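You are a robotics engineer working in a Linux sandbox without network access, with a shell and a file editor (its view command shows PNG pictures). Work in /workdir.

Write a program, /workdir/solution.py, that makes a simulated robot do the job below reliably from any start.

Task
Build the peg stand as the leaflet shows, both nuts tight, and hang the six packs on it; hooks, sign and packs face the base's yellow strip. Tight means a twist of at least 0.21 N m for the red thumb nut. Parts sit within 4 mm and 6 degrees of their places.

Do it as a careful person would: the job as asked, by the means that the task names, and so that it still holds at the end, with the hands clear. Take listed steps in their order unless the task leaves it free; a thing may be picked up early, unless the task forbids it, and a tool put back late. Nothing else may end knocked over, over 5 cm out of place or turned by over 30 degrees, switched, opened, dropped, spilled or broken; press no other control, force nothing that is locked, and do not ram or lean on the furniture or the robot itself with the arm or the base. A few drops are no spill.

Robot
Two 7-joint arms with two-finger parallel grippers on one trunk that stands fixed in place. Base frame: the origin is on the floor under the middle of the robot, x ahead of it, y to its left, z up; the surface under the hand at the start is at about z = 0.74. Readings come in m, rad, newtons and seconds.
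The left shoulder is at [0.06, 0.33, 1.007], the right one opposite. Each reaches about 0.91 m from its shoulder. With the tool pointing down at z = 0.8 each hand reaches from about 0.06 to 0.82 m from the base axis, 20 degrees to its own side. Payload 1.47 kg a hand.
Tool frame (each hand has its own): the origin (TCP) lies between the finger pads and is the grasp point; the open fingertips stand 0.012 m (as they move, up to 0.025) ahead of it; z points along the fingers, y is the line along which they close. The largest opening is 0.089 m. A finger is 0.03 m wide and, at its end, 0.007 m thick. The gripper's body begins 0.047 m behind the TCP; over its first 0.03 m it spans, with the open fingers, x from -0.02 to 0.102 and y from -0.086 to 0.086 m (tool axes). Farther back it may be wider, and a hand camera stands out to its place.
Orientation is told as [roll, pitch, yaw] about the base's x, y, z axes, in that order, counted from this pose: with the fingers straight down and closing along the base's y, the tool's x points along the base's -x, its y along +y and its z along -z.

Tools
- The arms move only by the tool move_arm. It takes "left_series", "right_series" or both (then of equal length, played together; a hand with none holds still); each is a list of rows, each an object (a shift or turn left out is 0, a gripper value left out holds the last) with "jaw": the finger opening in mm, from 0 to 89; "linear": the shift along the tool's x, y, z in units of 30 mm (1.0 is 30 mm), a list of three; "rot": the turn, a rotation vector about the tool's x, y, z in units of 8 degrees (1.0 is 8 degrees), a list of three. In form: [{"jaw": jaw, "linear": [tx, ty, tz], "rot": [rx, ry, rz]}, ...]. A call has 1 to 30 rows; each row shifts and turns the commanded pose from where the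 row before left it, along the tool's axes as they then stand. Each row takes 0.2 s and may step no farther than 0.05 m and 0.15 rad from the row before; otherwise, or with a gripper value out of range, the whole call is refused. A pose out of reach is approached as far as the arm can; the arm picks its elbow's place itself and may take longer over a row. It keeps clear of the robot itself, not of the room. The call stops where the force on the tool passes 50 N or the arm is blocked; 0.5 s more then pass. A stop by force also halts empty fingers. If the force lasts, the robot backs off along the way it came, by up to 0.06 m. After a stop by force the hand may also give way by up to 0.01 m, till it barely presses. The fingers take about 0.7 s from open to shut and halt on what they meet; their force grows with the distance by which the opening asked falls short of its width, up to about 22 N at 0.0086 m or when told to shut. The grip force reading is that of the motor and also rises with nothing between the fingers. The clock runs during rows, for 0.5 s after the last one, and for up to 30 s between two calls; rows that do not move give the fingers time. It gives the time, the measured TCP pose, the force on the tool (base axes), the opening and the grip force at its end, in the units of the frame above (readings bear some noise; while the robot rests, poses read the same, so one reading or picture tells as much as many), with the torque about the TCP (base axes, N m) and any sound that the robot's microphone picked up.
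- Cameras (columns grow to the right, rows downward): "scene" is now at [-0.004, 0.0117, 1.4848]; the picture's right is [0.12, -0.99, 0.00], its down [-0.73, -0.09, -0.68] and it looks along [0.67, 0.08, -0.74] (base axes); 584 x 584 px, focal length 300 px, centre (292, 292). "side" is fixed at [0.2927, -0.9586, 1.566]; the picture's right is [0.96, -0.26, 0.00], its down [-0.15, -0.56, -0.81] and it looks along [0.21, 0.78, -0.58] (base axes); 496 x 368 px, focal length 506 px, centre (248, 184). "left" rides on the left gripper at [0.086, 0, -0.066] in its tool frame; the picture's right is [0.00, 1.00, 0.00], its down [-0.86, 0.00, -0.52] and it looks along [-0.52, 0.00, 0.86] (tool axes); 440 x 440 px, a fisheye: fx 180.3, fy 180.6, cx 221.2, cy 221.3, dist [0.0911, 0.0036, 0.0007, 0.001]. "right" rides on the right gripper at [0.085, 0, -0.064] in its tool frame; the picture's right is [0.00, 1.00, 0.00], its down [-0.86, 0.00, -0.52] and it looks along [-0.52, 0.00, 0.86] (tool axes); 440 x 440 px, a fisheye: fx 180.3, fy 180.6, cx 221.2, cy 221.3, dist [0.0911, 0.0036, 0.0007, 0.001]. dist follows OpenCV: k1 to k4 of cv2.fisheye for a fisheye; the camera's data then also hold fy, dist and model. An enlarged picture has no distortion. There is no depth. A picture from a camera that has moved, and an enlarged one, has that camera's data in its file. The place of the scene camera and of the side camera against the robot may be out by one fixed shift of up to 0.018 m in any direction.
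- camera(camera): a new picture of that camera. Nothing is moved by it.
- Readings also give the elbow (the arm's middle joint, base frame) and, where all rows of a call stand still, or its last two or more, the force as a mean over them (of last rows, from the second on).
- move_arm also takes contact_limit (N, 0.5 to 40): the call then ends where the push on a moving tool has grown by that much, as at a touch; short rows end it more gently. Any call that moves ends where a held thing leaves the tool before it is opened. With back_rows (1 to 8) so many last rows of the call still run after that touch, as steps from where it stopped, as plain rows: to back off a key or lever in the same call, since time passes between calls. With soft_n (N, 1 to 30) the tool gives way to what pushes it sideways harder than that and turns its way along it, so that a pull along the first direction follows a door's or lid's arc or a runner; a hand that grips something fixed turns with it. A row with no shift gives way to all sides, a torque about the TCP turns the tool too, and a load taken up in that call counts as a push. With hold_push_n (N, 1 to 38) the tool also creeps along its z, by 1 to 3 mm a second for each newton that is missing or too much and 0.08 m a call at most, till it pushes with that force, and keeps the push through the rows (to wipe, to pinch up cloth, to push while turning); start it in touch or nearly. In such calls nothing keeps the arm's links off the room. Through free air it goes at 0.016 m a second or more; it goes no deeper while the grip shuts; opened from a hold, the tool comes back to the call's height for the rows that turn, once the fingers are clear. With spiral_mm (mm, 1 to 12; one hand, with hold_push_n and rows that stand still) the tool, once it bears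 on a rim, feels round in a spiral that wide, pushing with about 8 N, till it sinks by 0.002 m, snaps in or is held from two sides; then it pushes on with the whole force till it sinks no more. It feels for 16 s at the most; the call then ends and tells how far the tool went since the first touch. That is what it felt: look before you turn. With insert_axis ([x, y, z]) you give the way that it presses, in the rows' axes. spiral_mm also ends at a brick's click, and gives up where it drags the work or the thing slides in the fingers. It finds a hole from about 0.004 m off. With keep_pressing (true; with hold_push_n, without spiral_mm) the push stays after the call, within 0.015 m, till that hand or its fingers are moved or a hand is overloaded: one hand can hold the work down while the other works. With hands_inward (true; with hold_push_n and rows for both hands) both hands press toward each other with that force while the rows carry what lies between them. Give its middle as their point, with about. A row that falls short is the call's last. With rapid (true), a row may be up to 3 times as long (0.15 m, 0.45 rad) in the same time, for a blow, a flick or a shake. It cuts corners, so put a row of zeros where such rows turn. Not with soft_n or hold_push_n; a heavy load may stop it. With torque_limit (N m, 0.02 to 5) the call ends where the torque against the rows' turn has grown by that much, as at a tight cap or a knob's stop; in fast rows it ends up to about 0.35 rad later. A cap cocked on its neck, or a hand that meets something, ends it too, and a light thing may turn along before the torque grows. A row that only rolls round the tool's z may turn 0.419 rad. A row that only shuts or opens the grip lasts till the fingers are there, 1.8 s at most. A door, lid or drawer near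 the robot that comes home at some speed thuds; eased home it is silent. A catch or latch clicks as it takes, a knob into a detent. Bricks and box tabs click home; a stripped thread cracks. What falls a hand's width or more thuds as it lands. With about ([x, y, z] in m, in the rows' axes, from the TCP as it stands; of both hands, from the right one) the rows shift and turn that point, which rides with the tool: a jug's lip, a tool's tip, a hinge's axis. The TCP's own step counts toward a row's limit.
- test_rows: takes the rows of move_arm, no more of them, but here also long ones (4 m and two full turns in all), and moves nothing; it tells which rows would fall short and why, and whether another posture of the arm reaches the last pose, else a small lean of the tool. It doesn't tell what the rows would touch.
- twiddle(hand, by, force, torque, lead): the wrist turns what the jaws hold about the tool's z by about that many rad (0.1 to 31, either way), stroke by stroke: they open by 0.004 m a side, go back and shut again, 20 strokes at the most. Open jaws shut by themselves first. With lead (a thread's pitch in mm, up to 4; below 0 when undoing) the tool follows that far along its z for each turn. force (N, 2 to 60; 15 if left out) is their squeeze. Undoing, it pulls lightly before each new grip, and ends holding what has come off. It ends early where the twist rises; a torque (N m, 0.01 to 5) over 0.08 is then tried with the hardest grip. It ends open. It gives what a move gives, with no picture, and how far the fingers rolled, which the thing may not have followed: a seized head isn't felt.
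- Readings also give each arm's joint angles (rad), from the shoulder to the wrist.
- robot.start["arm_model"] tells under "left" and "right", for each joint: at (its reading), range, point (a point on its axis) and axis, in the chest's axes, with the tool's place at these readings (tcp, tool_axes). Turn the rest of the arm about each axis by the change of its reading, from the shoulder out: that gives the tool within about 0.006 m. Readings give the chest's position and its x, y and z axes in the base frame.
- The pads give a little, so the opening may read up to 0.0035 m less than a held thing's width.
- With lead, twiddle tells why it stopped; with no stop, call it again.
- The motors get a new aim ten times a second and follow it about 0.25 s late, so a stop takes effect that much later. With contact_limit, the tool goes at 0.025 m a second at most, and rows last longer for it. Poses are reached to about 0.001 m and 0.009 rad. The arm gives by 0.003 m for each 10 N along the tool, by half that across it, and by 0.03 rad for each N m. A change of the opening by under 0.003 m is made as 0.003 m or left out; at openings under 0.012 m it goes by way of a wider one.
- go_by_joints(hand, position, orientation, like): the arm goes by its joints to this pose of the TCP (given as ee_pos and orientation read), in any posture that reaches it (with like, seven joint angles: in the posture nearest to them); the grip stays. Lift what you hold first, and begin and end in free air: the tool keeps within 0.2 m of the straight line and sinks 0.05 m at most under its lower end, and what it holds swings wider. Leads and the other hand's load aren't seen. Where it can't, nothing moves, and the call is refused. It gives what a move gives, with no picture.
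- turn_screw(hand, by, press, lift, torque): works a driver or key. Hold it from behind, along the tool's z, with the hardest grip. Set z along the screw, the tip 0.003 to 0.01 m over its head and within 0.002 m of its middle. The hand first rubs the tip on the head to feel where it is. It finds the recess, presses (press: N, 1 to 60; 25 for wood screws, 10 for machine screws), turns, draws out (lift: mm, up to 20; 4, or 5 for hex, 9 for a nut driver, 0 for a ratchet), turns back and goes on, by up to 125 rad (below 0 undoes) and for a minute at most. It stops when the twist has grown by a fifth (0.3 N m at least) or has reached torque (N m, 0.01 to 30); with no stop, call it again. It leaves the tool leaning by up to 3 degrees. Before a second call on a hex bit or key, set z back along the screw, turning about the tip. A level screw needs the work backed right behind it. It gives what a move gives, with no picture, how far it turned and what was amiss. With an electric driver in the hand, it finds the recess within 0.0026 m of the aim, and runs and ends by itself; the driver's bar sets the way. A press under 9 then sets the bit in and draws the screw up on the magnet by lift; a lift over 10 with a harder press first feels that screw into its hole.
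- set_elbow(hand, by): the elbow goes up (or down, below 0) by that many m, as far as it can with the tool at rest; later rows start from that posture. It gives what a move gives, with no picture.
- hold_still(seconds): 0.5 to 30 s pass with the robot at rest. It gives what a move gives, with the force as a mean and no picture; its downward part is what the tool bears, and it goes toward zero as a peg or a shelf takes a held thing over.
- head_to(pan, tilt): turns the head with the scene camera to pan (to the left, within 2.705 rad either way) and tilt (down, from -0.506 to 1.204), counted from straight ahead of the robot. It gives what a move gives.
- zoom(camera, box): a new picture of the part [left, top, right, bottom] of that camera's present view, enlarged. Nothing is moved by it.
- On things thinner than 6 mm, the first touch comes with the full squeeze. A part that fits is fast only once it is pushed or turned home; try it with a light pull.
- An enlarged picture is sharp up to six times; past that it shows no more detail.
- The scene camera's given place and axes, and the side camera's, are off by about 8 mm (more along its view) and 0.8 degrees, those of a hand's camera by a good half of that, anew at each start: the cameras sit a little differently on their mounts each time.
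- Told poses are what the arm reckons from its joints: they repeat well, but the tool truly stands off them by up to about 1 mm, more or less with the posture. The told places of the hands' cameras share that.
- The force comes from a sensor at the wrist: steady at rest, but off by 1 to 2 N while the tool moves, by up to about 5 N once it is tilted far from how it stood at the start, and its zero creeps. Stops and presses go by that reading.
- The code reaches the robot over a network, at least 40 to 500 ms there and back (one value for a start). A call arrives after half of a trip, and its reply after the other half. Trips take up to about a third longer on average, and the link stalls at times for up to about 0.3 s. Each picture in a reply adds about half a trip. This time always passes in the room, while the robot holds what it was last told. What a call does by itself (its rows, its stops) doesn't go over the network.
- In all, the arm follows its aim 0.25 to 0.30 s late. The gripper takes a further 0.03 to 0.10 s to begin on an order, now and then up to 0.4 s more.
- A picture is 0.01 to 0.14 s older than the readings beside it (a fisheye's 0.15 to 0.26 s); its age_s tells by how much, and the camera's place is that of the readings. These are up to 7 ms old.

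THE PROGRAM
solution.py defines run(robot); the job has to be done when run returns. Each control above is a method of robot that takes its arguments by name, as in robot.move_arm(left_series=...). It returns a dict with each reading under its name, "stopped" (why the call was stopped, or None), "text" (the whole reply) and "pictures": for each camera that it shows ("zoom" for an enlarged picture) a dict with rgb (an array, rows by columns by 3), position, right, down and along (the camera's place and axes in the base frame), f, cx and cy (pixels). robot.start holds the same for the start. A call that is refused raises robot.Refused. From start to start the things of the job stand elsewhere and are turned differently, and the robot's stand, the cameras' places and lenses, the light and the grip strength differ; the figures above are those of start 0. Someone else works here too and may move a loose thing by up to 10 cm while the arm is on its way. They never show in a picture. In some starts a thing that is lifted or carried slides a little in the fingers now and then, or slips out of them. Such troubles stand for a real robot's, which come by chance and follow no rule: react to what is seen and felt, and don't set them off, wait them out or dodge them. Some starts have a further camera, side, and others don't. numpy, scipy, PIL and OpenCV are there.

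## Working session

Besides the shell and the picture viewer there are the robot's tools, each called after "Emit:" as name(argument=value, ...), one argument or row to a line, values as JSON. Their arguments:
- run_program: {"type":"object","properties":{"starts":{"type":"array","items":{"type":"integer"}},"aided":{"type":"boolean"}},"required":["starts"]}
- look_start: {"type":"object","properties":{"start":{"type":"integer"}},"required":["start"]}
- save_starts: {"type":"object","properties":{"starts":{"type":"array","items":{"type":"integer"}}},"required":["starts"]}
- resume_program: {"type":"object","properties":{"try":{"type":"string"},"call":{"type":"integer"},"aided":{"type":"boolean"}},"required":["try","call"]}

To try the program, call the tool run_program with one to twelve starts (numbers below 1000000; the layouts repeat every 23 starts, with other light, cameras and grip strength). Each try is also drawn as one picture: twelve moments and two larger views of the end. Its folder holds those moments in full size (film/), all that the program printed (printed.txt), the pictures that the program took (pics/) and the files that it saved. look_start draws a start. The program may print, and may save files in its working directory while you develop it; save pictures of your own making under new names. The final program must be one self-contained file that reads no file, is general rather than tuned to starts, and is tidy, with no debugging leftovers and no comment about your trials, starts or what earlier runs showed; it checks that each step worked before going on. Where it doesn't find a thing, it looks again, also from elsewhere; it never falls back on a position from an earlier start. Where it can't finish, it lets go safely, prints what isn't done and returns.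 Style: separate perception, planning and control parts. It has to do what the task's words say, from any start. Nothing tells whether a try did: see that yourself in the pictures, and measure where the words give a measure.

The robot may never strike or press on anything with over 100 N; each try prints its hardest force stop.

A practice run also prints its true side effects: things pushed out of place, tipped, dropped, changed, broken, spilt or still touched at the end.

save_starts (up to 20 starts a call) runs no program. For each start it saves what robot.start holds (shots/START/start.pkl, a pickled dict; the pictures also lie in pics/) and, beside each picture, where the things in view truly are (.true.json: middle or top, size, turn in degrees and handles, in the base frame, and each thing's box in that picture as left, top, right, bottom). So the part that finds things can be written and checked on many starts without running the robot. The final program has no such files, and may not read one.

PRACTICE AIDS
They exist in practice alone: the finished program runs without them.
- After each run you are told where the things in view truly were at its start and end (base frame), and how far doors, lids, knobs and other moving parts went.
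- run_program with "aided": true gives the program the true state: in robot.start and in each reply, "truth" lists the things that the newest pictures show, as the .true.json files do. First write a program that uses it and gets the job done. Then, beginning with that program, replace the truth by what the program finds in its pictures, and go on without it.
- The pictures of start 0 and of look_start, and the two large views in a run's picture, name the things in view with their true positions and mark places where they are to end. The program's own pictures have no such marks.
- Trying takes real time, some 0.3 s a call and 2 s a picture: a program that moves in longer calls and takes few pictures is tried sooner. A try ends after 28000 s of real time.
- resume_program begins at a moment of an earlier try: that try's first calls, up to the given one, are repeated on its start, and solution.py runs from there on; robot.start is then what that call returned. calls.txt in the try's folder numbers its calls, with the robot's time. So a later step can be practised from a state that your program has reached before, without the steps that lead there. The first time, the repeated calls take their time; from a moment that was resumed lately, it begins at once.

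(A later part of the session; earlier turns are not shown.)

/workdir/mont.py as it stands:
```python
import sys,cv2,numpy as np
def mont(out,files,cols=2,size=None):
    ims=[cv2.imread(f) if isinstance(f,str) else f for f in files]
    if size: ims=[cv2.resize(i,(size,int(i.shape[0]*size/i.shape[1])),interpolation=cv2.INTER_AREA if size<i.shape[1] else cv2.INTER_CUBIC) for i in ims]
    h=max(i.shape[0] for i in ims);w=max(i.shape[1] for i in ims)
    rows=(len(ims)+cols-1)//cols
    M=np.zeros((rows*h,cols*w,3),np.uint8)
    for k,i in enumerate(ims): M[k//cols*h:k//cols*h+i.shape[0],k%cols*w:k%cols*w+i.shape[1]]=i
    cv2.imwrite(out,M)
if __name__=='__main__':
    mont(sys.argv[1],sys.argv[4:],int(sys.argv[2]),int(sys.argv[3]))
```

```bash
cd /workdir && ls runs/031_start519/film; cat build.sh; cat dev/spy.py; cat dev/x_chaos.py | head -80
```

```text
00_0s.png
01_18s.png
02_67s.png
03_93s.png
04_127s.png
05_189s.png
06_240s.png
07_336s.png
08_418s.png
09_516s.png
10_712s.png
11_784s.png
#!/bin/bash
# ./build.sh final | dev | <experiment file>
cd /workdir; cat src/*.py > solution.py
if [ "$1" != final ]; then cat dev/spy.py >> solution.py; [ "$1" != dev ] && cat "$1" >> solution.py; fi
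python3 -m py_compile solution.py && rm -rf __pycache__; wc -l solution.py


# ===== dev only =====
import sys, pickle, time, traceback
np.set_printoptions(precision=1, suppress=True, linewidth=200)
_NAME = {'peg stand base': 'base', 'cross bar': 'bar', 'header sign': 'sign', 'red thumb nut': 'nut', 'white post': 'post', 'peg hook': 'hook'}
def _key(shape): return shape.colour if shape.kind == 'pack' else shape.kind
def _show(p): return '%s y%.0f l%.0f' % ((p[:3, 3] * 1000).round(1), yaw_of(p) / DEG, lean_of(p) / DEG)
def _tool(p): s = stance_of(p); return '%s y%.0f t%.0f' % ((p[:3, 3] * 1000).round(1), s[5] / DEG, np.hypot(s[3], s[4]) / DEG)
def _pack(p): return {**p, 'rgb': (cv2.imencode('.png', p['rgb'])[1])}
def snapshot(job):
    w = job.world
    return dict(bodies=[(_key(b.shape), b.pose.copy(), STEPS.index(b.slot) if b.slot else None) for b in w.bodies], clutter=np.packbits(w.clutter),
                cams={n: (c.mount, c.grey) for n, c in job.observer.cameras.items()},
                readings={k: v for k, v in job.rig.readings.items() if k not in ('pictures', 'text', 'truth')},
                held={a.name: (w.bodies.index(a.held), [g.pose is a.grip.pose for g in a.held.shape.grips].index(True), a.offset) for a in job.rig.arms if a.held in w.bodies},
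                failures={a.name: list(a.failures) for a in job.rig.arms}, last={_key(sh): (b.pose, b.strayed) for sh, b in w.last_seen.items()})
def restore(job, s):
    w = job.world; w.bodies = []; w.clutter = np.unpackbits(s['clutter'])[:w.clutter.size].reshape(w.clutter.shape) if 'clutter' in s else w.clutter
    for k, p, i in s['bodies']:
        b = Body(SHAPES.get(k) or PACKS[k], p); b.slot = STEPS[i] if i else None; w.bodies.append(b)
    w.table_edge = MAP_POINTS[max(np.argmin(w.clutter.all(1)) - 3, 0), 0, 0]
    for n, (m, g) in s['cams'].items(): job.observer.cameras[n].mount, job.observer.cameras[n].grey = m, g
    for k, (p, air) in s.get('last', {}).items(): b = Body(SHAPES.get(k) or PACKS[k], p); b.strayed = air; w.last_seen[b.shape] = b
    for a in job.rig.arms:
        a.held = None; a.failures = s.get('failures', {}).get(a.name, [])
        if a.name in s['held']:
            i, g, o = s['held'][a.name]; a.held = w.bodies[i]; a.grip = a.held.shape.grips[g]; a.offset = o
class Spy:
    def __init__(s, robot):
        s.r, s.start, s.Refused, s.n, s.pics, s.truth, s.job, s.clock = robot, robot.start, robot.Refused, 0, [], [], None, 0
    def __getattr__(s, name):
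        def call(**kw):
            s.n += 1; r = getattr(s.r, name)(**kw); s.clock = r.get('clock', s.clock)
            if name in ('zoom', 'camera'):
                s.pics.append(_pack(list(r['pictures'].values())[-1])); t = r.get('truth') or []
                if isinstance(t, dict): t = t.get('things', [])
                s.truth = list(t) + [u for u in s.truth if all(u['name'] != v['name'] or np.linalg.norm(np.subtract(u['centre'], v['centre'])) > .01 for v in t)]
            elif name == 'test_rows':
                if any('fall short' in k for k in r): print('   #%d test_rows:' % s.n, r['text'][:230].replace('\n', ' '))
            else:
                for h in ('left', 'right'):
                    if h + '_series' in kw or kw.get('hand') == h:
                        P = frame(r[h + '_ee_pos'], Rotation.from_euler('xyz', r[h + '_orientation']).as_matrix() @ FINGERS_DOWN); rows = kw.get(h + '_series', [])
                        o = ' '.join('%s=%s' % (k[:5], v) for k, v in kw.items() if not k.endswith(('series', 'axis', 'hand')))
                        ex = ' '.join('%s=%s' % (k[-12:], v) for k, v in r.items() if 'rolled' in k or 'since' in k or 'sound' in k or 'hear' in k)
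                        print('   #%d %.0fs %s %s%s %s %s F%s w%.1f J%s %s %s' % (s.n, s.clock, h[0].upper(), len(rows) or name, ' jaw%.0f' % rows[0]['jaw'] if rows and 'jaw' in rows[0] else '', o, _tool(P), np.array(r[h + '_wrist_force']), r[h + '_grip_width'] * 1000, np.array(r[h + '_joint angles']), (r['stopped'] or '').split(';')[0].replace('stopped in ', '').replace('the force on the tool changed by as much as was asked', 'TOUCH').replace(' (%s hand)' % h, '')[:90], ex))
            return r
        return call
    def err(s, b):
        ts = [t for t in s.truth if _NAME.get(t['name'], t['name'].split()[0]) == _key(b.shape)]
        if not ts: return ''
        t = min(ts, key=lambda t: np.linalg.norm(b.middle - t['centre'])); f = b.shape.folds
        return '%s e%s a%.0f t%.0f/%s' % (_key(b.shape), (b.middle - t['centre']) * 1000, wrap((yaw_of(b.pose) - t['yaw'] * DEG) * f) / f / DEG, lean_of(b.pose) / DEG, t['tilt'])
def spied(robot):
    sys.stdout = open('log.txt', 'w', buffering=1); spy = Spy(robot); job = spy.job = Job(spy)
    pickle.dump({**{k: v for k, v in robot.start.items() if k != 'pictures'}, 'pictures': {k: _pack(p) for k, p in robot.start.get('pictures', {}).items()}}, open('start.pkl', 'wb'))
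    def describe(a):
        if isinstance(a, Arm): return ('arm', a.name)
        if isinstance(a, Shape): return ('shape', _key(a))
        if isinstance(a, Slot): return ('slot', STEPS.index(a))
        if isinstance(a, Body): return ('body', job.world.bodies.index(a)) if a in job.world.bodies else None
        if isinstance(a, View): return ('view', a.camera.name, _pack(a.picture), [(b.shape.solids, b.pose) for b in a.screens])
        if isinstance(a, list): return ('list', [describe(x) for x in a])
        return ('raw', a)
    init = View.__init__
    def keep(v, c, p, sc=()): init(v, c, p, sc); v.picture = p
    View.__init__ = keep
    def watch(name):
        f = getattr(job.observer, name)
        def g(*args):
            rec = dict(method=name, args=[describe(a) for a in args], before=snapshot(job)); n = spy.n; spy.pics = []; spy.truth = spy.truth if name in ('calibrate', 'study') else []; t0 = time.process_time(); out = 'MISHAP'
            rec['overview'] = _pack(job.observer.overview.picture) if job.observer.overview else None
            if name in ('study', 'head_clues', 'calibrate'): rec['table'] = describe(job.observer.table)
            if name in ('study', 'head_clues'): rec['complete'] = describe(job.observer.complete_in[args[0]])
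            try: out = f(*args); return out
            finally:
                rec.update(pics=spy.pics, truth=spy.truth, after=snapshot(job)); pickle.dump(rec, open('o%04d_%s.pkl' % (n, name), 'wb'))
                bs = [a for a in args if isinstance(a, Body)] + [a.held for a in args if isinstance(a, Arm) and a.held] + [job.world.mounted(a.host) for a in args if isinstance(a, Slot) and name == 'align']
                if name == 'study': bs = [job.world.bodies[-1]] if out is not False and out is not np.False_ and out != 'MISHAP' else []; out = '%s at %s: %s' % (_key(args[0]), args[1] * 1000, out)
                if name == 'head_clues': out = '%s %s' % (_key(args[0]), [list(map(int, p * 1000)) for p in out] if out != 'MISHAP' else out)
                if name == 'seen_in' and out != 'MISHAP': o, a = job.world.misfit(out[0], args[2]); bs = [out[0]]; out = '%s m%.2f off%s/%.0f %s' % (args[2].name[:10], out[1], o * 1000, a / DEG, 'sits' if job.world.sits(out[0], args[2]) else 'OFF')
                lack = [_key(sh) for sh in [*SHAPES.values(), *PACKS.values()] if job.world.lacks(sh) > 0]
                if name in ('survey', 'calibrate'): bs = [b for b in job.world.bodies if spy.err(b) and not b.slot and min(np.linalg.norm(b.middle - t['centre']) for t in spy.truth) > .005]
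                print(' o%04d %s %.1fs %s %s %s' % (n, name, time.process_time() - t0, ' '.join('slid%s/%.0f' % (1000 * twist_between(inverse(a.offset), a.grip.pose)[:3], gap(inverse(a.offset), a.grip.pose)[1] / DEG) for a in args if isinstance(a, Arm) and a.held) if isinstance(out, (np.ndarray, View)) or out is None else out, 'lack %s' % lack if lack else '', '; '.join(spy.err(b) or _key(b.shape) + _show(b.pose) for b in bs if b)))
        setattr(job.observer, name, g)
    for name in ('first_survey', 'calibrate', 'survey', 'head_clues', 'study', 'inspect', 'align', 'seen_in'):
        if hasattr(job.observer, name): watch(name)
    shift, advance, nudge, safe, drag = job.shift, job.advance, job.handler.nudge, job.handler.make_safe, job.handler.drag_base
    def shift2(hop, slot): print(' HOP', hop.arm.name, _key(hop.part.shape), _show(hop.source), '->', _show(hop.target), hop.onto, 'grip', _tool(hop.grip.pose), 'w%.0f c%.1f' % (hop.grip.width, hop.grip.cost), 'cpu %.0f' % time.process_time()); return shift(hop, slot)
    def advance2(slot): print('== %s  #%d %.0fs cpu %.0fs' % (slot.name, spy.n, spy.clock, time.process_time())); pickle.dump(snapshot(job), open('s%04d.pkl' % spy.n, 'wb')); return advance(slot)
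    def nudge2(p): print(' NUDGE', p.arm.name, _key(p.part.shape), _show(p.part.pose), _tool(p.tool), p.shift * 1000); return nudge(p)
    def drag2(d): print(' DRAG', _show(job.world.one('base').pose), '->', _show(d.target)); return drag(d)
    def safe2():
        e = sys.exc_info()[1]; print(' MISHAP #%d' % spy.n, repr(e))
        if not isinstance(e, Mishap): print('BUG', traceback.format_exc()); print('BUG', repr(e)[:100], file=sys.__stdout__)
        return safe()
    job.shift, job.advance, job.handler.nudge, job.handler.make_safe, job.handler.drag_base = shift2, advance2, nudge2, safe2, drag2
    return spy, job
_run, _Job = run, Job
def run(robot):
    global Job
    t0 = time.time(); spy, job = spied(robot); Job = lambda robot: job
    try: experiment(spy, job) if 'experiment' in globals() else _run(spy)
    except Exception: print(traceback.format_exc()); print('CRASH', traceback.format_exc()[-300:], file=sys.__stdout__)
    finally: Job = _Job
    print('END #%d %.0fs cpu %.0fs real %.0fs' % (spy.n, spy.clock, time.process_time(), time.time() - t0))

def experiment(spy, job):
    rng = np.random.default_rng(int(1e5 * abs(spy.start['left_ee_pos'][0] * spy.start['right_ee_pos'][1])))
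    chance = dict(post=0.15, bar=0.3, sign=0.3, hook=0.3, nut=0.15, pack=0.1); drops = collections.Counter(); call = job.rig.call
    def call2(control, **kw):
        arm = next((a for a in job.rig.arms if a.held and a.name + '_series' in kw), None)
        if control == 'move_arm' and arm and len(kw) == 1 and sys._getframe(3).f_code.co_name in ('travel', 'lift'):
            key, kind = arm.name + '_series', arm.held.kind; rows = kw[key]
            if len(rows) >= 4 and drops[kind] < 1 + (kind in ('hook', 'pack')) and rng.random() < chance[kind] * min(1, 0.2 + len(rows) / 25):
                rows = [dict(r) for r in rows[:rng.integers(len(rows)) + 3]]; rows[max(0, len(rows) - 3)]['jaw'] = min(89, arm.grip.width + 22)
                call(control, **{key: rows}); spy.hold_still(seconds=0.7); call(control, **{key: [{'jaw': arm.grip.squeeze}]}); drops[kind] += 1
                print(' CHAOS #%d' % spy.n, _key(arm.held.shape), _show(arm.held.pose))
                return 'the held thing left the tool'
        return call(control, **kw)
    job.rig.call = call2
    _run(spy)
```

View /workdir/runs/031_start507/film.png

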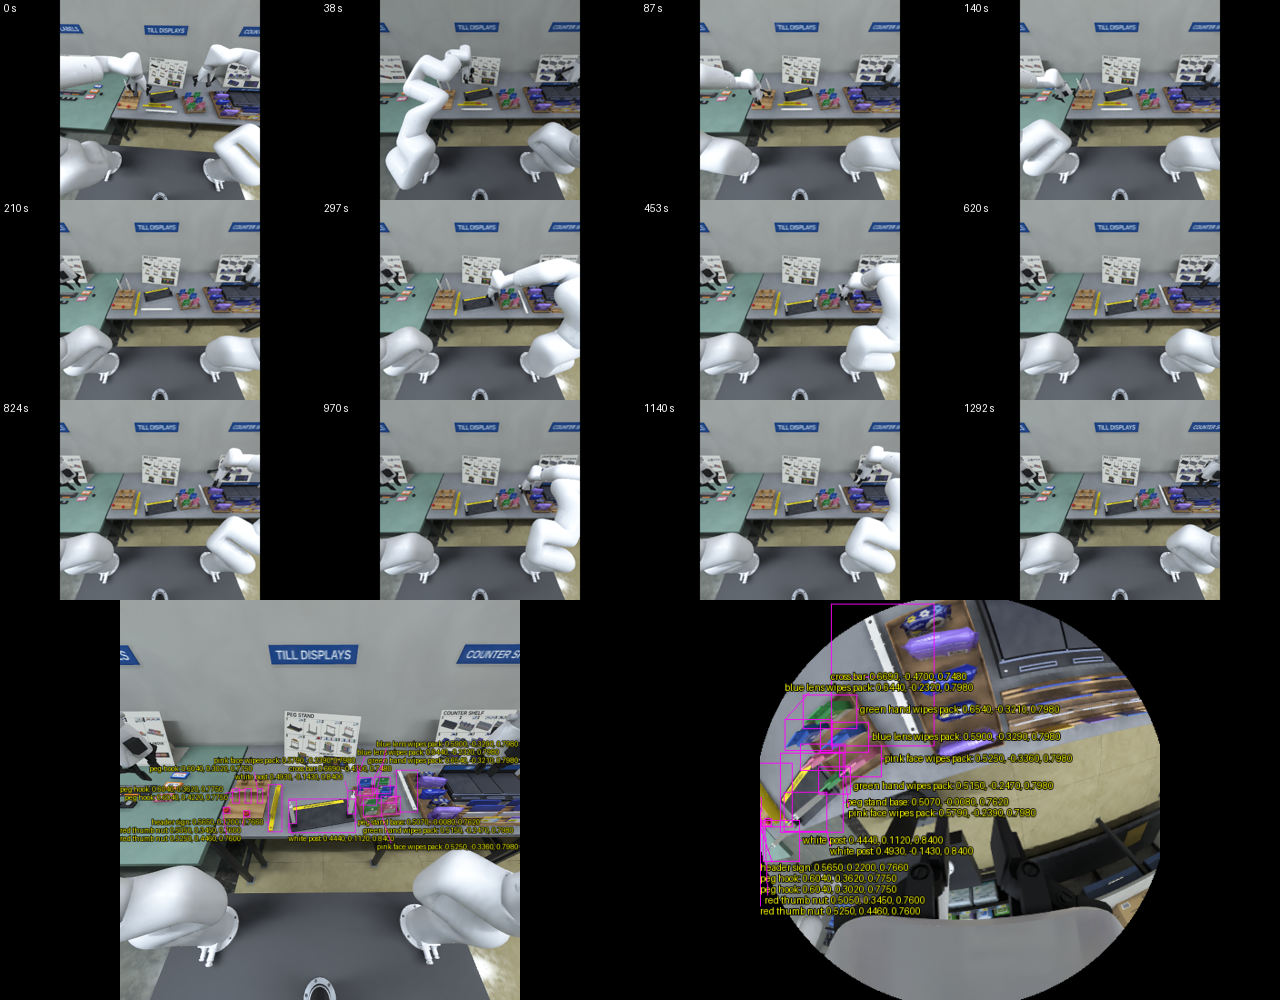

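View /workdir/runs/031_start519/film.png

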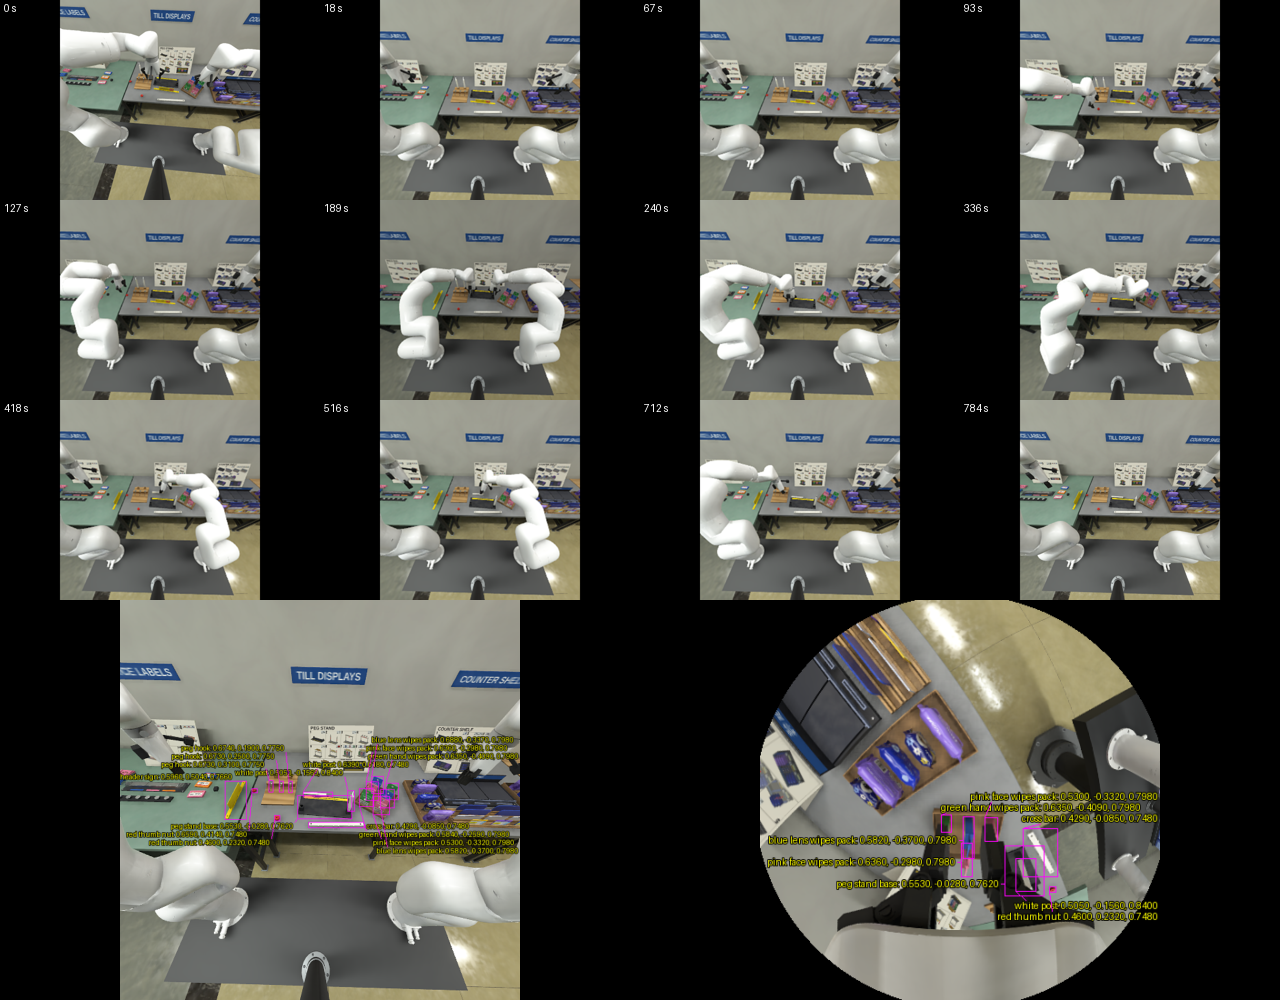

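```bash
cd /workdir && cat dev/env.py && ls runs/031_start507/pics | wc -l && sed -n '60,200p' runs/031_start507/calls.txt | awk '{printf "%s:%s:%s ", $1, $2, substr($4,1,6)}'; echo; ls runs/031_start507/pics | grep png | tr '\n' ' ' | cut -c1-1500
```

```text
import sys; sys.path.insert(0,'/workdir')
import glob as _g, json, pickle, time
for _f in sorted(_g.glob('/workdir/src/*.py')): exec(compile(open(_f).read(),_f,'exec'))
from mont import mont
np.set_printoptions(precision=3, suppress=True, linewidth=200)
def show(p): return '%s rv %s' % ((p[:3, 3] * 1000).round(1), (rotvec(p) / DEG).round(1))
def truth(s):
    T={}
    for f in _g.glob(f'/workdir/shots/{s}/pics/*.true.json'):
        for t in json.load(open(f))['things']: T[(t['name'],tuple(t['centre']))]=t
    return list(T.values())
def draw(v, bodies, k=2):
    im = cv2.resize(np.ascontiguousarray(v.rgb[..., ::-1]), None, fx=k, fy=k, interpolation=cv2.INTER_CUBIC)
    for b in bodies:
        for p in Outline(b, v, [c for c in bodies if c is not b]).pixels:
            cv2.circle(im, tuple(int(round(((c + .5) * k - .5) * 16)) for c in p), 8, (255, 0, 255), -1, cv2.LINE_AA, 4)
    return im
342
60:166.3:move_a 61:175.6:move_a 62:176.1:test_r 63:180.3:move_a 64:180.7:zoom 65:181.4:zoom 66:182.2:test_r 67:183.4:move_a 68:186.3:move_a 69:187.9:move_a 70:189.7:move_a 71:190.2:test_r 72:194.7:move_a 73:197.1:move_a 74:198.7:move_a 75:200.3:move_a 76:202.3:move_a 77:202.8:test_r 78:206.4:move_a 79:209.5:go_by_ 80:210.0:zoom 81:210.7:zoom 82:217.3:move_a 83:217.8:test_r 84:222.8:move_a 85:223.2:zoom 86:223.9:zoom 87:224.7:test_r 88:225.9:move_a 89:228.1:move_a 90:229.3:move_a 91:230.4:move_a 92:231.6:move_a 93:233.0:move_a 94:234.8:move_a 95:236.0:test_r 96:243.0:move_a 97:244.6:move_a 98:246.9:move_a 99:248.7:move_a 100:250.1:move_a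 101:251.6:move_a 102:252.1:test_r 103:255.2:move_a 104:255.7:zoom 105:256.3:zoom 106:260.9:move_a 107:261.4:test_r 108:265.4:move_a 109:265.8:zoom 110:266.5:zoom 111:268.1:move_a 112:268.5:test_r 113:273.7:move_a 114:274.1:zoom 115:274.8:zoom 116:277.8:move_a 117:280.4:move_a 118:282.0:move_a 119:288.4:move_a 120:290.0:move_a 121:292.2:move_a 122:292.7:test_r 123:297.4:move_a 124:297.9:test_r 125:302.5:move_a 126:302.9:zoom 127:303.6:zoom 128:308.5:move_a 129:309.0:test_r 130:312.9:move_a 131:313.4:zoom 132:314.1:zoom 133:315.7:move_a 134:316.1:test_r 135:321.7:move_a 136:322.2:zoom 137:322.9:zoom 138:326.6:move_a 139:329.2:move_a 140:330.8:move_a 141:334.2:move_a 142:336.6:move_a 143:338.9:move_a 144:339.3:test_r 145:343.3:move_a 146:343.8:test_r 147:347.9:move_a 148:348.5:zoom 149:349.2:zoom 150:353.4:move_a 151:353.9:test_r 152:357.7:move_a 153:358.2:zoom 154:358.9:test_r 155:360.1:move_a 156:364.3:move_a 157:365.5:move_a 158:367.1:move_a 159:369.1:move_a 160:369.6:test_r 161:375.3:move_a 162:376.9:move_a 163:377.4:zoom 164:378.0:zoom 165:378.7:zoom 166:379.7:zoom 167:381.6:move_a 168:382.9:move_a 169:385.4:move_a 170:387.4:move_a 171:388.7:move_a 172:391.3:move_a 173:391.7:zoom 174:392.4:zoom 175:393.2:test_r 176:398.9:move_a 177:399.3:zoom 178:400.0:zoom 179:402.6:move_a 180:403.0:test_r 181:407.4:move_a 182:407.9:zoom 183:408.6:test_r 184:409.8:move_a 185:414.2:move_a 186:415.6:move_a 187:417.4:move_a 188:417.9:test_r 189:422.7:move_a 190:424.1:move_a 191:424.5:zoom 192:425.2:zoom 193:425.9:zoom 194:426.9:zoom 195:428.9:move_a 196:430.0:move_a 197:431.2:move_a 198:433.6:move_a 199:435.3:move_a 200:436.7:move_a 
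000_left.png 000_right.png 000_scene.png 000_side.png 010_scene.png 011_zoom.png 012_zoom.png 016_zoom.png 020_zoom.png 024_zoom.png 032_zoom.png 035_zoom.png 039_zoom.png 043_zoom.png 048_zoom.png 052_zoom.png 059_zoom.png 060_zoom.png 066_zoom.png 073_zoom.png 076_zoom.png 084_zoom.png 085_zoom.png 103_zoom.png 104_zoom.png 109_zoom.png 110_zoom.png 130_zoom.png 131_zoom.png 136_zoom.png 137_zoom.png 141_zoom.png 142_zoom.png 155_zoom.png 156_zoom.png 160_zoom.png 162_zoom.png 166_zoom.png 167_zoom.png 179_zoom.png 181_zoom.png 185_zoom.png 196_zoom.png 197_zoom.png 198_zoom.png 199_zoom.png 207_zoom.png 208_zoom.png 211_zoom.png 212_zoom.png 216_zoom.png 226_zoom.png 227_zoom.png 228_zoom.png 229_zoom.png 238_zoom.png 239_zoom.png 242_zoom.png 243_zoom.png 247_zoom.png 249_zoom.png 254_zoom.png 255_zoom.png 256_zoom.png 259_zoom.png 262_zoom.png 268_zoom.png 269_zoom.png 273_zoom.png 278_zoom.png 282_zoom.png 289_zoom.png 290_zoom.png 299_zoom.png 300_zoom.png 301_zoom.png 304_zoom.png 307_zoom.png 313_zoom.png 319_zoom.png 320_zoom.png 328_zoom.png 329_zoom.png 331_zoom.png 334_zoom.png 337_zoom.png 342_zoom.png 349_zoom.png 350_zoom.png 358_zoom.png 359_zoom.png 360_zoom.png 363_zoom.png 367_zoom.png 372_zoom.png 378_zoom.png 379_zoom.png 388_zoom.png 389_zoom.png 390_zoom.png 393_zoom.png 396_zoom.png 401_zoom.png 408_zoom.png 409_zoom.png 417_zoom.png 418_zoom.png 419_zoom.png 422_zoom.png 425_zoom.png 431_zoom.png 437_zoom.png 438_zoom.png 446_zoom.png 447_zoom.png 44
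```

```bash
cd /workdir && cat mont.py; python3 - <<'E'
import cv2, numpy as np
d='runs/031_start507/pics/'
ims=[cv2.imread(d+n+'_zoom.png') for n in ('084','085','103','104','130','131')]
ims=[cv2.resize(i,(500,500)) for i in ims]
cv2.imwrite('/tmp/a.png',np.vstack([np.hstack(ims[0:2]),np.hstack(ims[4:6])]))
E
```

```text
import sys,cv2,numpy as np
def mont(out,files,cols=2,size=None):
    ims=[cv2.imread(f) if isinstance(f,str) else f for f in files]
    if size: ims=[cv2.resize(i,(size,int(i.shape[0]*size/i.shape[1])),interpolation=cv2.INTER_AREA if size<i.shape[1] else cv2.INTER_CUBIC) for i in ims]
    h=max(i.shape[0] for i in ims);w=max(i.shape[1] for i in ims)
    rows=(len(ims)+cols-1)//cols
    M=np.zeros((rows*h,cols*w,3),np.uint8)
    for k,i in enumerate(ims): M[k//cols*h:k//cols*h+i.shape[0],k%cols*w:k%cols*w+i.shape[1]]=i
    cv2.imwrite(out,M)
if __name__=='__main__':
    mont(sys.argv[1],sys.argv[4:],int(sys.argv[2]),int(sys.argv[3]))
```

View /tmp/a.png

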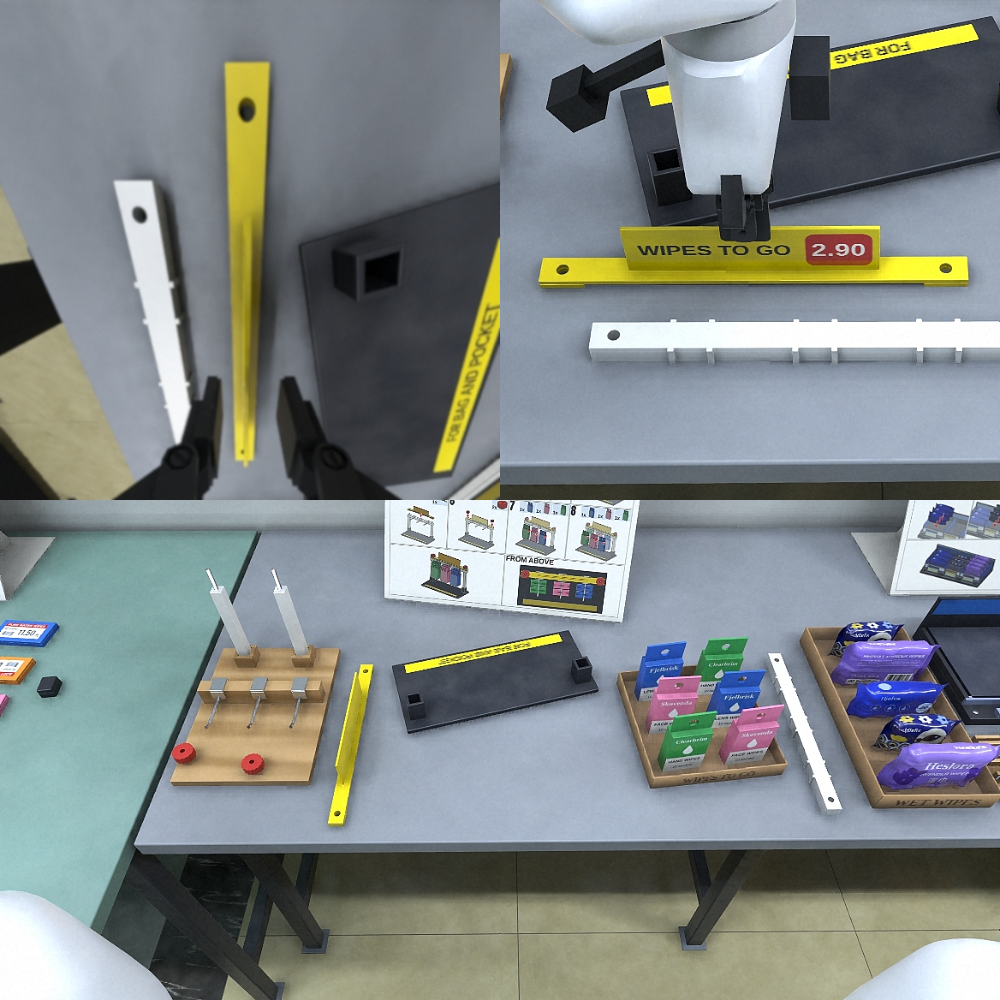

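```bash
cd /workdir && ls runs/031_start507/pics | grep png | tr '\n' ' ' | cut -c1500-2600; python3 - <<'E'
import cv2, numpy as np, json
d='runs/031_start507/pics/'
ns=('262','273','278','282','289','290','300','304','307')
ims=[cv2.imread(d+n+'_zoom.png') for n in ns]
ims=[cv2.putText(cv2.resize(i,(420,420)),n,(5,20),0,0.7,(0,0,255),2) for i,n in zip(ims,ns)]
cv2.imwrite('/tmp/a.png',np.vstack([np.hstack(ims[0:3]),np.hstack(ims[3:6]),np.hstack(ims[6:9])]))
E
```

```text
48_zoom.png 452_zoom.png 455_zoom.png 460_zoom.png 466_zoom.png 467_zoom.png 476_zoom.png 477_zoom.png 478_zoom.png 481_zoom.png 484_zoom.png 489_zoom.png 496_zoom.png 497_zoom.png 505_zoom.png 506_zoom.png 507_zoom.png 510_zoom.png 513_zoom.png 518_zoom.png 525_zoom.png 526_zoom.png 534_zoom.png 535_zoom.png 536_zoom.png 539_zoom.png 542_zoom.png 548_zoom.png 554_zoom.png 555_zoom.png 563_zoom.png 564_zoom.png 565_zoom.png 568_zoom.png 571_zoom.png 577_zoom.png 583_zoom.png 584_zoom.png 592_zoom.png 593_zoom.png 594_zoom.png 597_zoom.png 600_zoom.png 606_zoom.png 612_zoom.png 613_zoom.png 621_zoom.png 622_zoom.png 623_zoom.png 626_zoom.png 629_zoom.png 634_zoom.png 641_zoom.png 642_zoom.png 650_zoom.png 651_zoom.png 
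```

View /tmp/a.png

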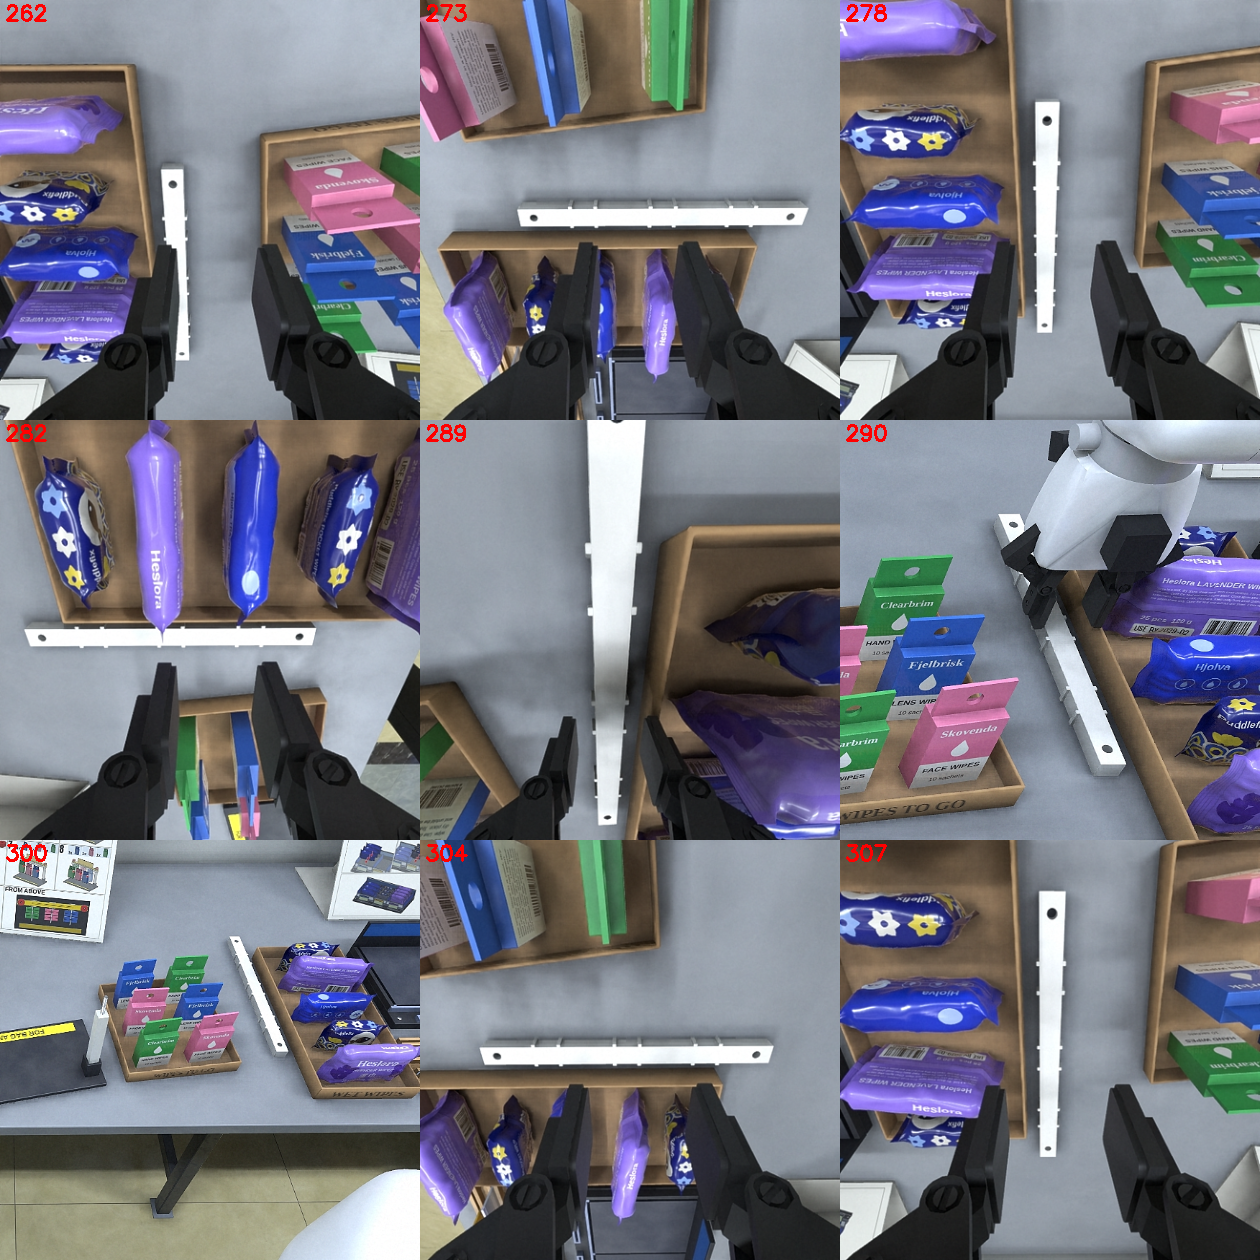

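```bash
cd /workdir && ls runs/031_start519/pics | grep png | sed 's/_zoom.png//' | tr '\n' ' '; echo; sed -n '130,330p' runs/031_start519/calls.txt | awk '{printf "%s:%d:%s ", $1, $2, substr($4,1,1)}'
```

```text
000_left.png 000_right.png 000_scene.png 000_side.png 010_scene.png 011 012 016 020 023 031 034 038 043 049 053 060 064 068 075 084 085 103 104 109 110 115 116 129 130 134 135 140 141 153 154 158 173 174 175 178 181 187 194 205 206 207 208 215 216 219 220 224 241 242 247 263 264 268 286 287 291 309 310 314 332 333 338 354 355 360 374 375 379 394 395 399 416 417 421 439 440 444 462 463 467 481 482 483 487 490 495 510 511 512 515 518 523 537 538 
130:251:m 131:251:z 132:252:t 133:253:m 134:257:m 135:258:m 136:259:m 137:260:m 138:261:m 139:261:t 140:264:m 141:265:m 142:265:t 143:268:m 144:268:z 145:268:z 146:270:z 147:270:t 148:275:m 149:275:z 150:275:t 151:280:m 152:280:z 153:280:t 154:286:m 155:293:m 156:294:m 157:294:z 158:302:t 159:306:m 160:308:m 161:308:t 162:314:m 163:314:z 164:314:t 165:315:m 166:319:m 167:319:m 168:321:m 169:322:m 170:322:t 171:328:m 172:329:m 173:329:z 174:329:z 175:329:z 176:330:z 177:331:m 178:333:m 179:334:m 180:336:m 181:338:m 182:338:z 183:338:z 184:338:t 185:343:m 186:343:z 187:343:z 188:346:m 189:347:t 190:353:m 191:353:z 192:353:t 193:354:m 194:357:m 195:357:m 196:358:m 197:359:m 198:361:m 199:361:t 200:362:m 201:364:m 202:365:m 203:366:m 204:368:m 205:368:t 206:372:m 207:372:z 208:372:z 209:376:m 210:376:t 211:382:m 212:382:z 213:382:t 214:384:m 215:386:m 216:387:m 217:388:m 218:389:m 219:389:t 220:390:m 221:392:m 222:393:m 223:394:m 224:395:m 225:396:t 226:400:m 227:400:z 228:400:z 229:403:m 230:404:t 231:409:m 232:409:z 233:409:t 234:410:m 235:412:m 236:413:m 237:414:m 238:415:m 239:416:m 240:417:m 241:417:t 242:418:m 243:420:m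 244:421:m 245:422:m 246:423:m 247:424:t 248:428:m 249:428:z 250:428:z 251:431:m 252:431:t 253:436:m 254:436:z 255:436:t 256:437:m 257:439:m 258:439:m 259:440:m 260:441:m 261:442:m 262:443:m 263:443:t 264:444:m 265:446:m 266:448:m 267:449:m 268:450:m 269:450:t 270:454:m 271:454:z 272:454:z 273:458:m 274:458:t 275:462:m 276:462:z 277:463:t 278:463:m 279:465:m 280:466:m 281:467:m 282:468:m 283:469:m 284:470:m 285:470:t 286:471:m 287:473:m 288:474:m 289:475:m 290:476:m 291:476:t 292:481:m 293:481:z 294:481:z 295:484:m 296:484:t 297:489:m 298:489:z 299:489:t 300:490:m 301:492:m 302:493:m 303:493:m 304:494:m 305:496:m 306:496:t 307:497:m 308:499:m 309:500:m 310:501:m 311:502:m 312:502:t 313:507:m 314:507:z 315:507:z 316:510:m 317:510:t 318:515:m 319:515:z 320:516:t 321:517:m 322:519:m 323:520:m 324:521:m 325:521:t 326:522:m 327:524:m 328:525:m 329:526:m 330:528:m 
```

```bash
cd /workdir && cat dev/replay.py; for d in runs/0[12]*_start*; do s=${d##*start}; [ $((s%23)) = 13 -o $((s%23)) = 1 ] && echo $d $((s%23)) $(ls $d/s0*.pkl 2>/dev/null | wc -l); done; cat t18.py; python3 - <<'E'
import cv2, numpy as np, json
d='runs/031_start519/pics/'
ns=('215','220','224','242','247','264','268','287','523')
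ims=[cv2.imread(d+n+'_zoom.png') for n in ns]
ims=[cv2.putText(cv2.resize(i,(400,400)),n,(5,20),0,0.7,(0,0,255),2) for i,n in zip(ims,ns)]
cv2.imwrite('/tmp/a.png',np.vstack([np.hstack(ims[0:3]),np.hstack(ims[3:6]),np.hstack(ims[6:9])]))
E
```

```text
exec(open('/workdir/dev/env.py').read())
exec(open('/workdir/dev/spy.py').read().split('_run, _Job')[0])
def _un(p): return {**p,'rgb':cv2.imdecode(p['rgb'],1)}
class Replay:
    def __init__(s,start,pics): s.start,s.pics=start,list(pics)
    def zoom(s,**k): return {'pictures':{'zoom':_un(s.pics.pop(0))}}
    def camera(s,camera): return {'pictures':{camera:_un(s.pics.pop(0))}}
def rundir(n):
    n=str(n).split(':'); return sorted(_g.glob('/workdir/runs/%03d_start%s'%(int(n[0]),n[1] if len(n)>1 else '*')))[0]
def load(run,n,state='before',method='*'):
    d=rundir(run); f=_g.glob(d+'/o%04d_%s.pkl'%(n,method))[0] if isinstance(n,int) else sorted(_g.glob(d+'/o*_%s.pkl'%n))[0]
    rec=pickle.load(open(f,'rb')); st=pickle.load(open(d+'/start.pkl','rb')); st['pictures']={k:_un(p) for k,p in st['pictures'].items()}
    job=Job(Replay(st,rec['pics'])); job.rig.readings.update(rec[state]['readings']); restore(job,rec[state])
    if rec['overview']: job.observer.overview=View(job.observer.cameras['scene'],_un(rec['overview']))
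    def un(a):
        if a[0]=='arm': return job.rig.arms[a[1]=='right']
        if a[0]=='slot': return STEPS[a[1]]
        if a[0]=='shape': return SHAPES.get(a[1]) or PACKS[a[1]]
        if a[0]=='body': return job.world.bodies[a[1]]
        if a[0]=='list': return [un(x) for x in a[1]]
        if a[0]=='view':
            sc=[]
            for so,p in a[3]: sh=Shape('limb'); sh.solids=so; sc.append(Body(sh,p))
            return View(job.observer.cameras[a[1]],_un(a[2]),sc)
        return a[1]
    job.views=[]
    if 'table' in rec: job.observer.table=un(rec['table'])
    if 'complete' in rec: job.observer.complete_in=dict.fromkeys(PARTS,un(rec['complete']))
    for m in ('hand_view','scene_view','table_view'):
        def w(*a,f=getattr(job.observer,m),**k):
            v=f(*a,**k); job.views+=[v] if v else []; return v
        setattr(job.observer,m,w)
    job.args=[un(a) for a in rec['args']] if state=='before' else []; job.rec=rec; job.spy=Spy.__new__(Spy); job.spy.truth=rec['truth']
    if rec['method']=='study' and state=='before': job.views=list(job.args[2])
    job.redo=lambda: getattr(job.observer,rec['method'])(*job.args)
    return job
def state(run,n):
    d=rundir(run); s=pickle.load(open(d+'/s%04d.pkl'%n,'rb')); st=pickle.load(open(d+'/start.pkl','rb')); st['pictures']={k:_un(p) for k,p in st['pictures'].items()}
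    job=Job(Replay(st,[])); job.rig.readings.update(s['readings']); restore(job,s); return job
if __name__=='__main__' and sys.argv[0].endswith('replay.py'):
    ims=[]
    for n in sys.argv[2:]:
        job=load(sys.argv[1],int(n))
        try: print(job.rec['method'], type(job.redo()))
        except Mishap as m: print('mishap',m)
        ims+=[draw(v,job.world.bodies,1.4 if v.size[0]<500 else 1.06) for v in job.views]
    mont('/tmp/a.png',ims,3 if ims[0].shape[1]<700 else 1)
runs/017_start231 1 0
runs/020_start243 13 0
runs/024_start300 1 0
runs/025_start300 1 27
runs/026_start335 13 20
runs/027_start346 1 27cat: t18.py: No such file or directory
```

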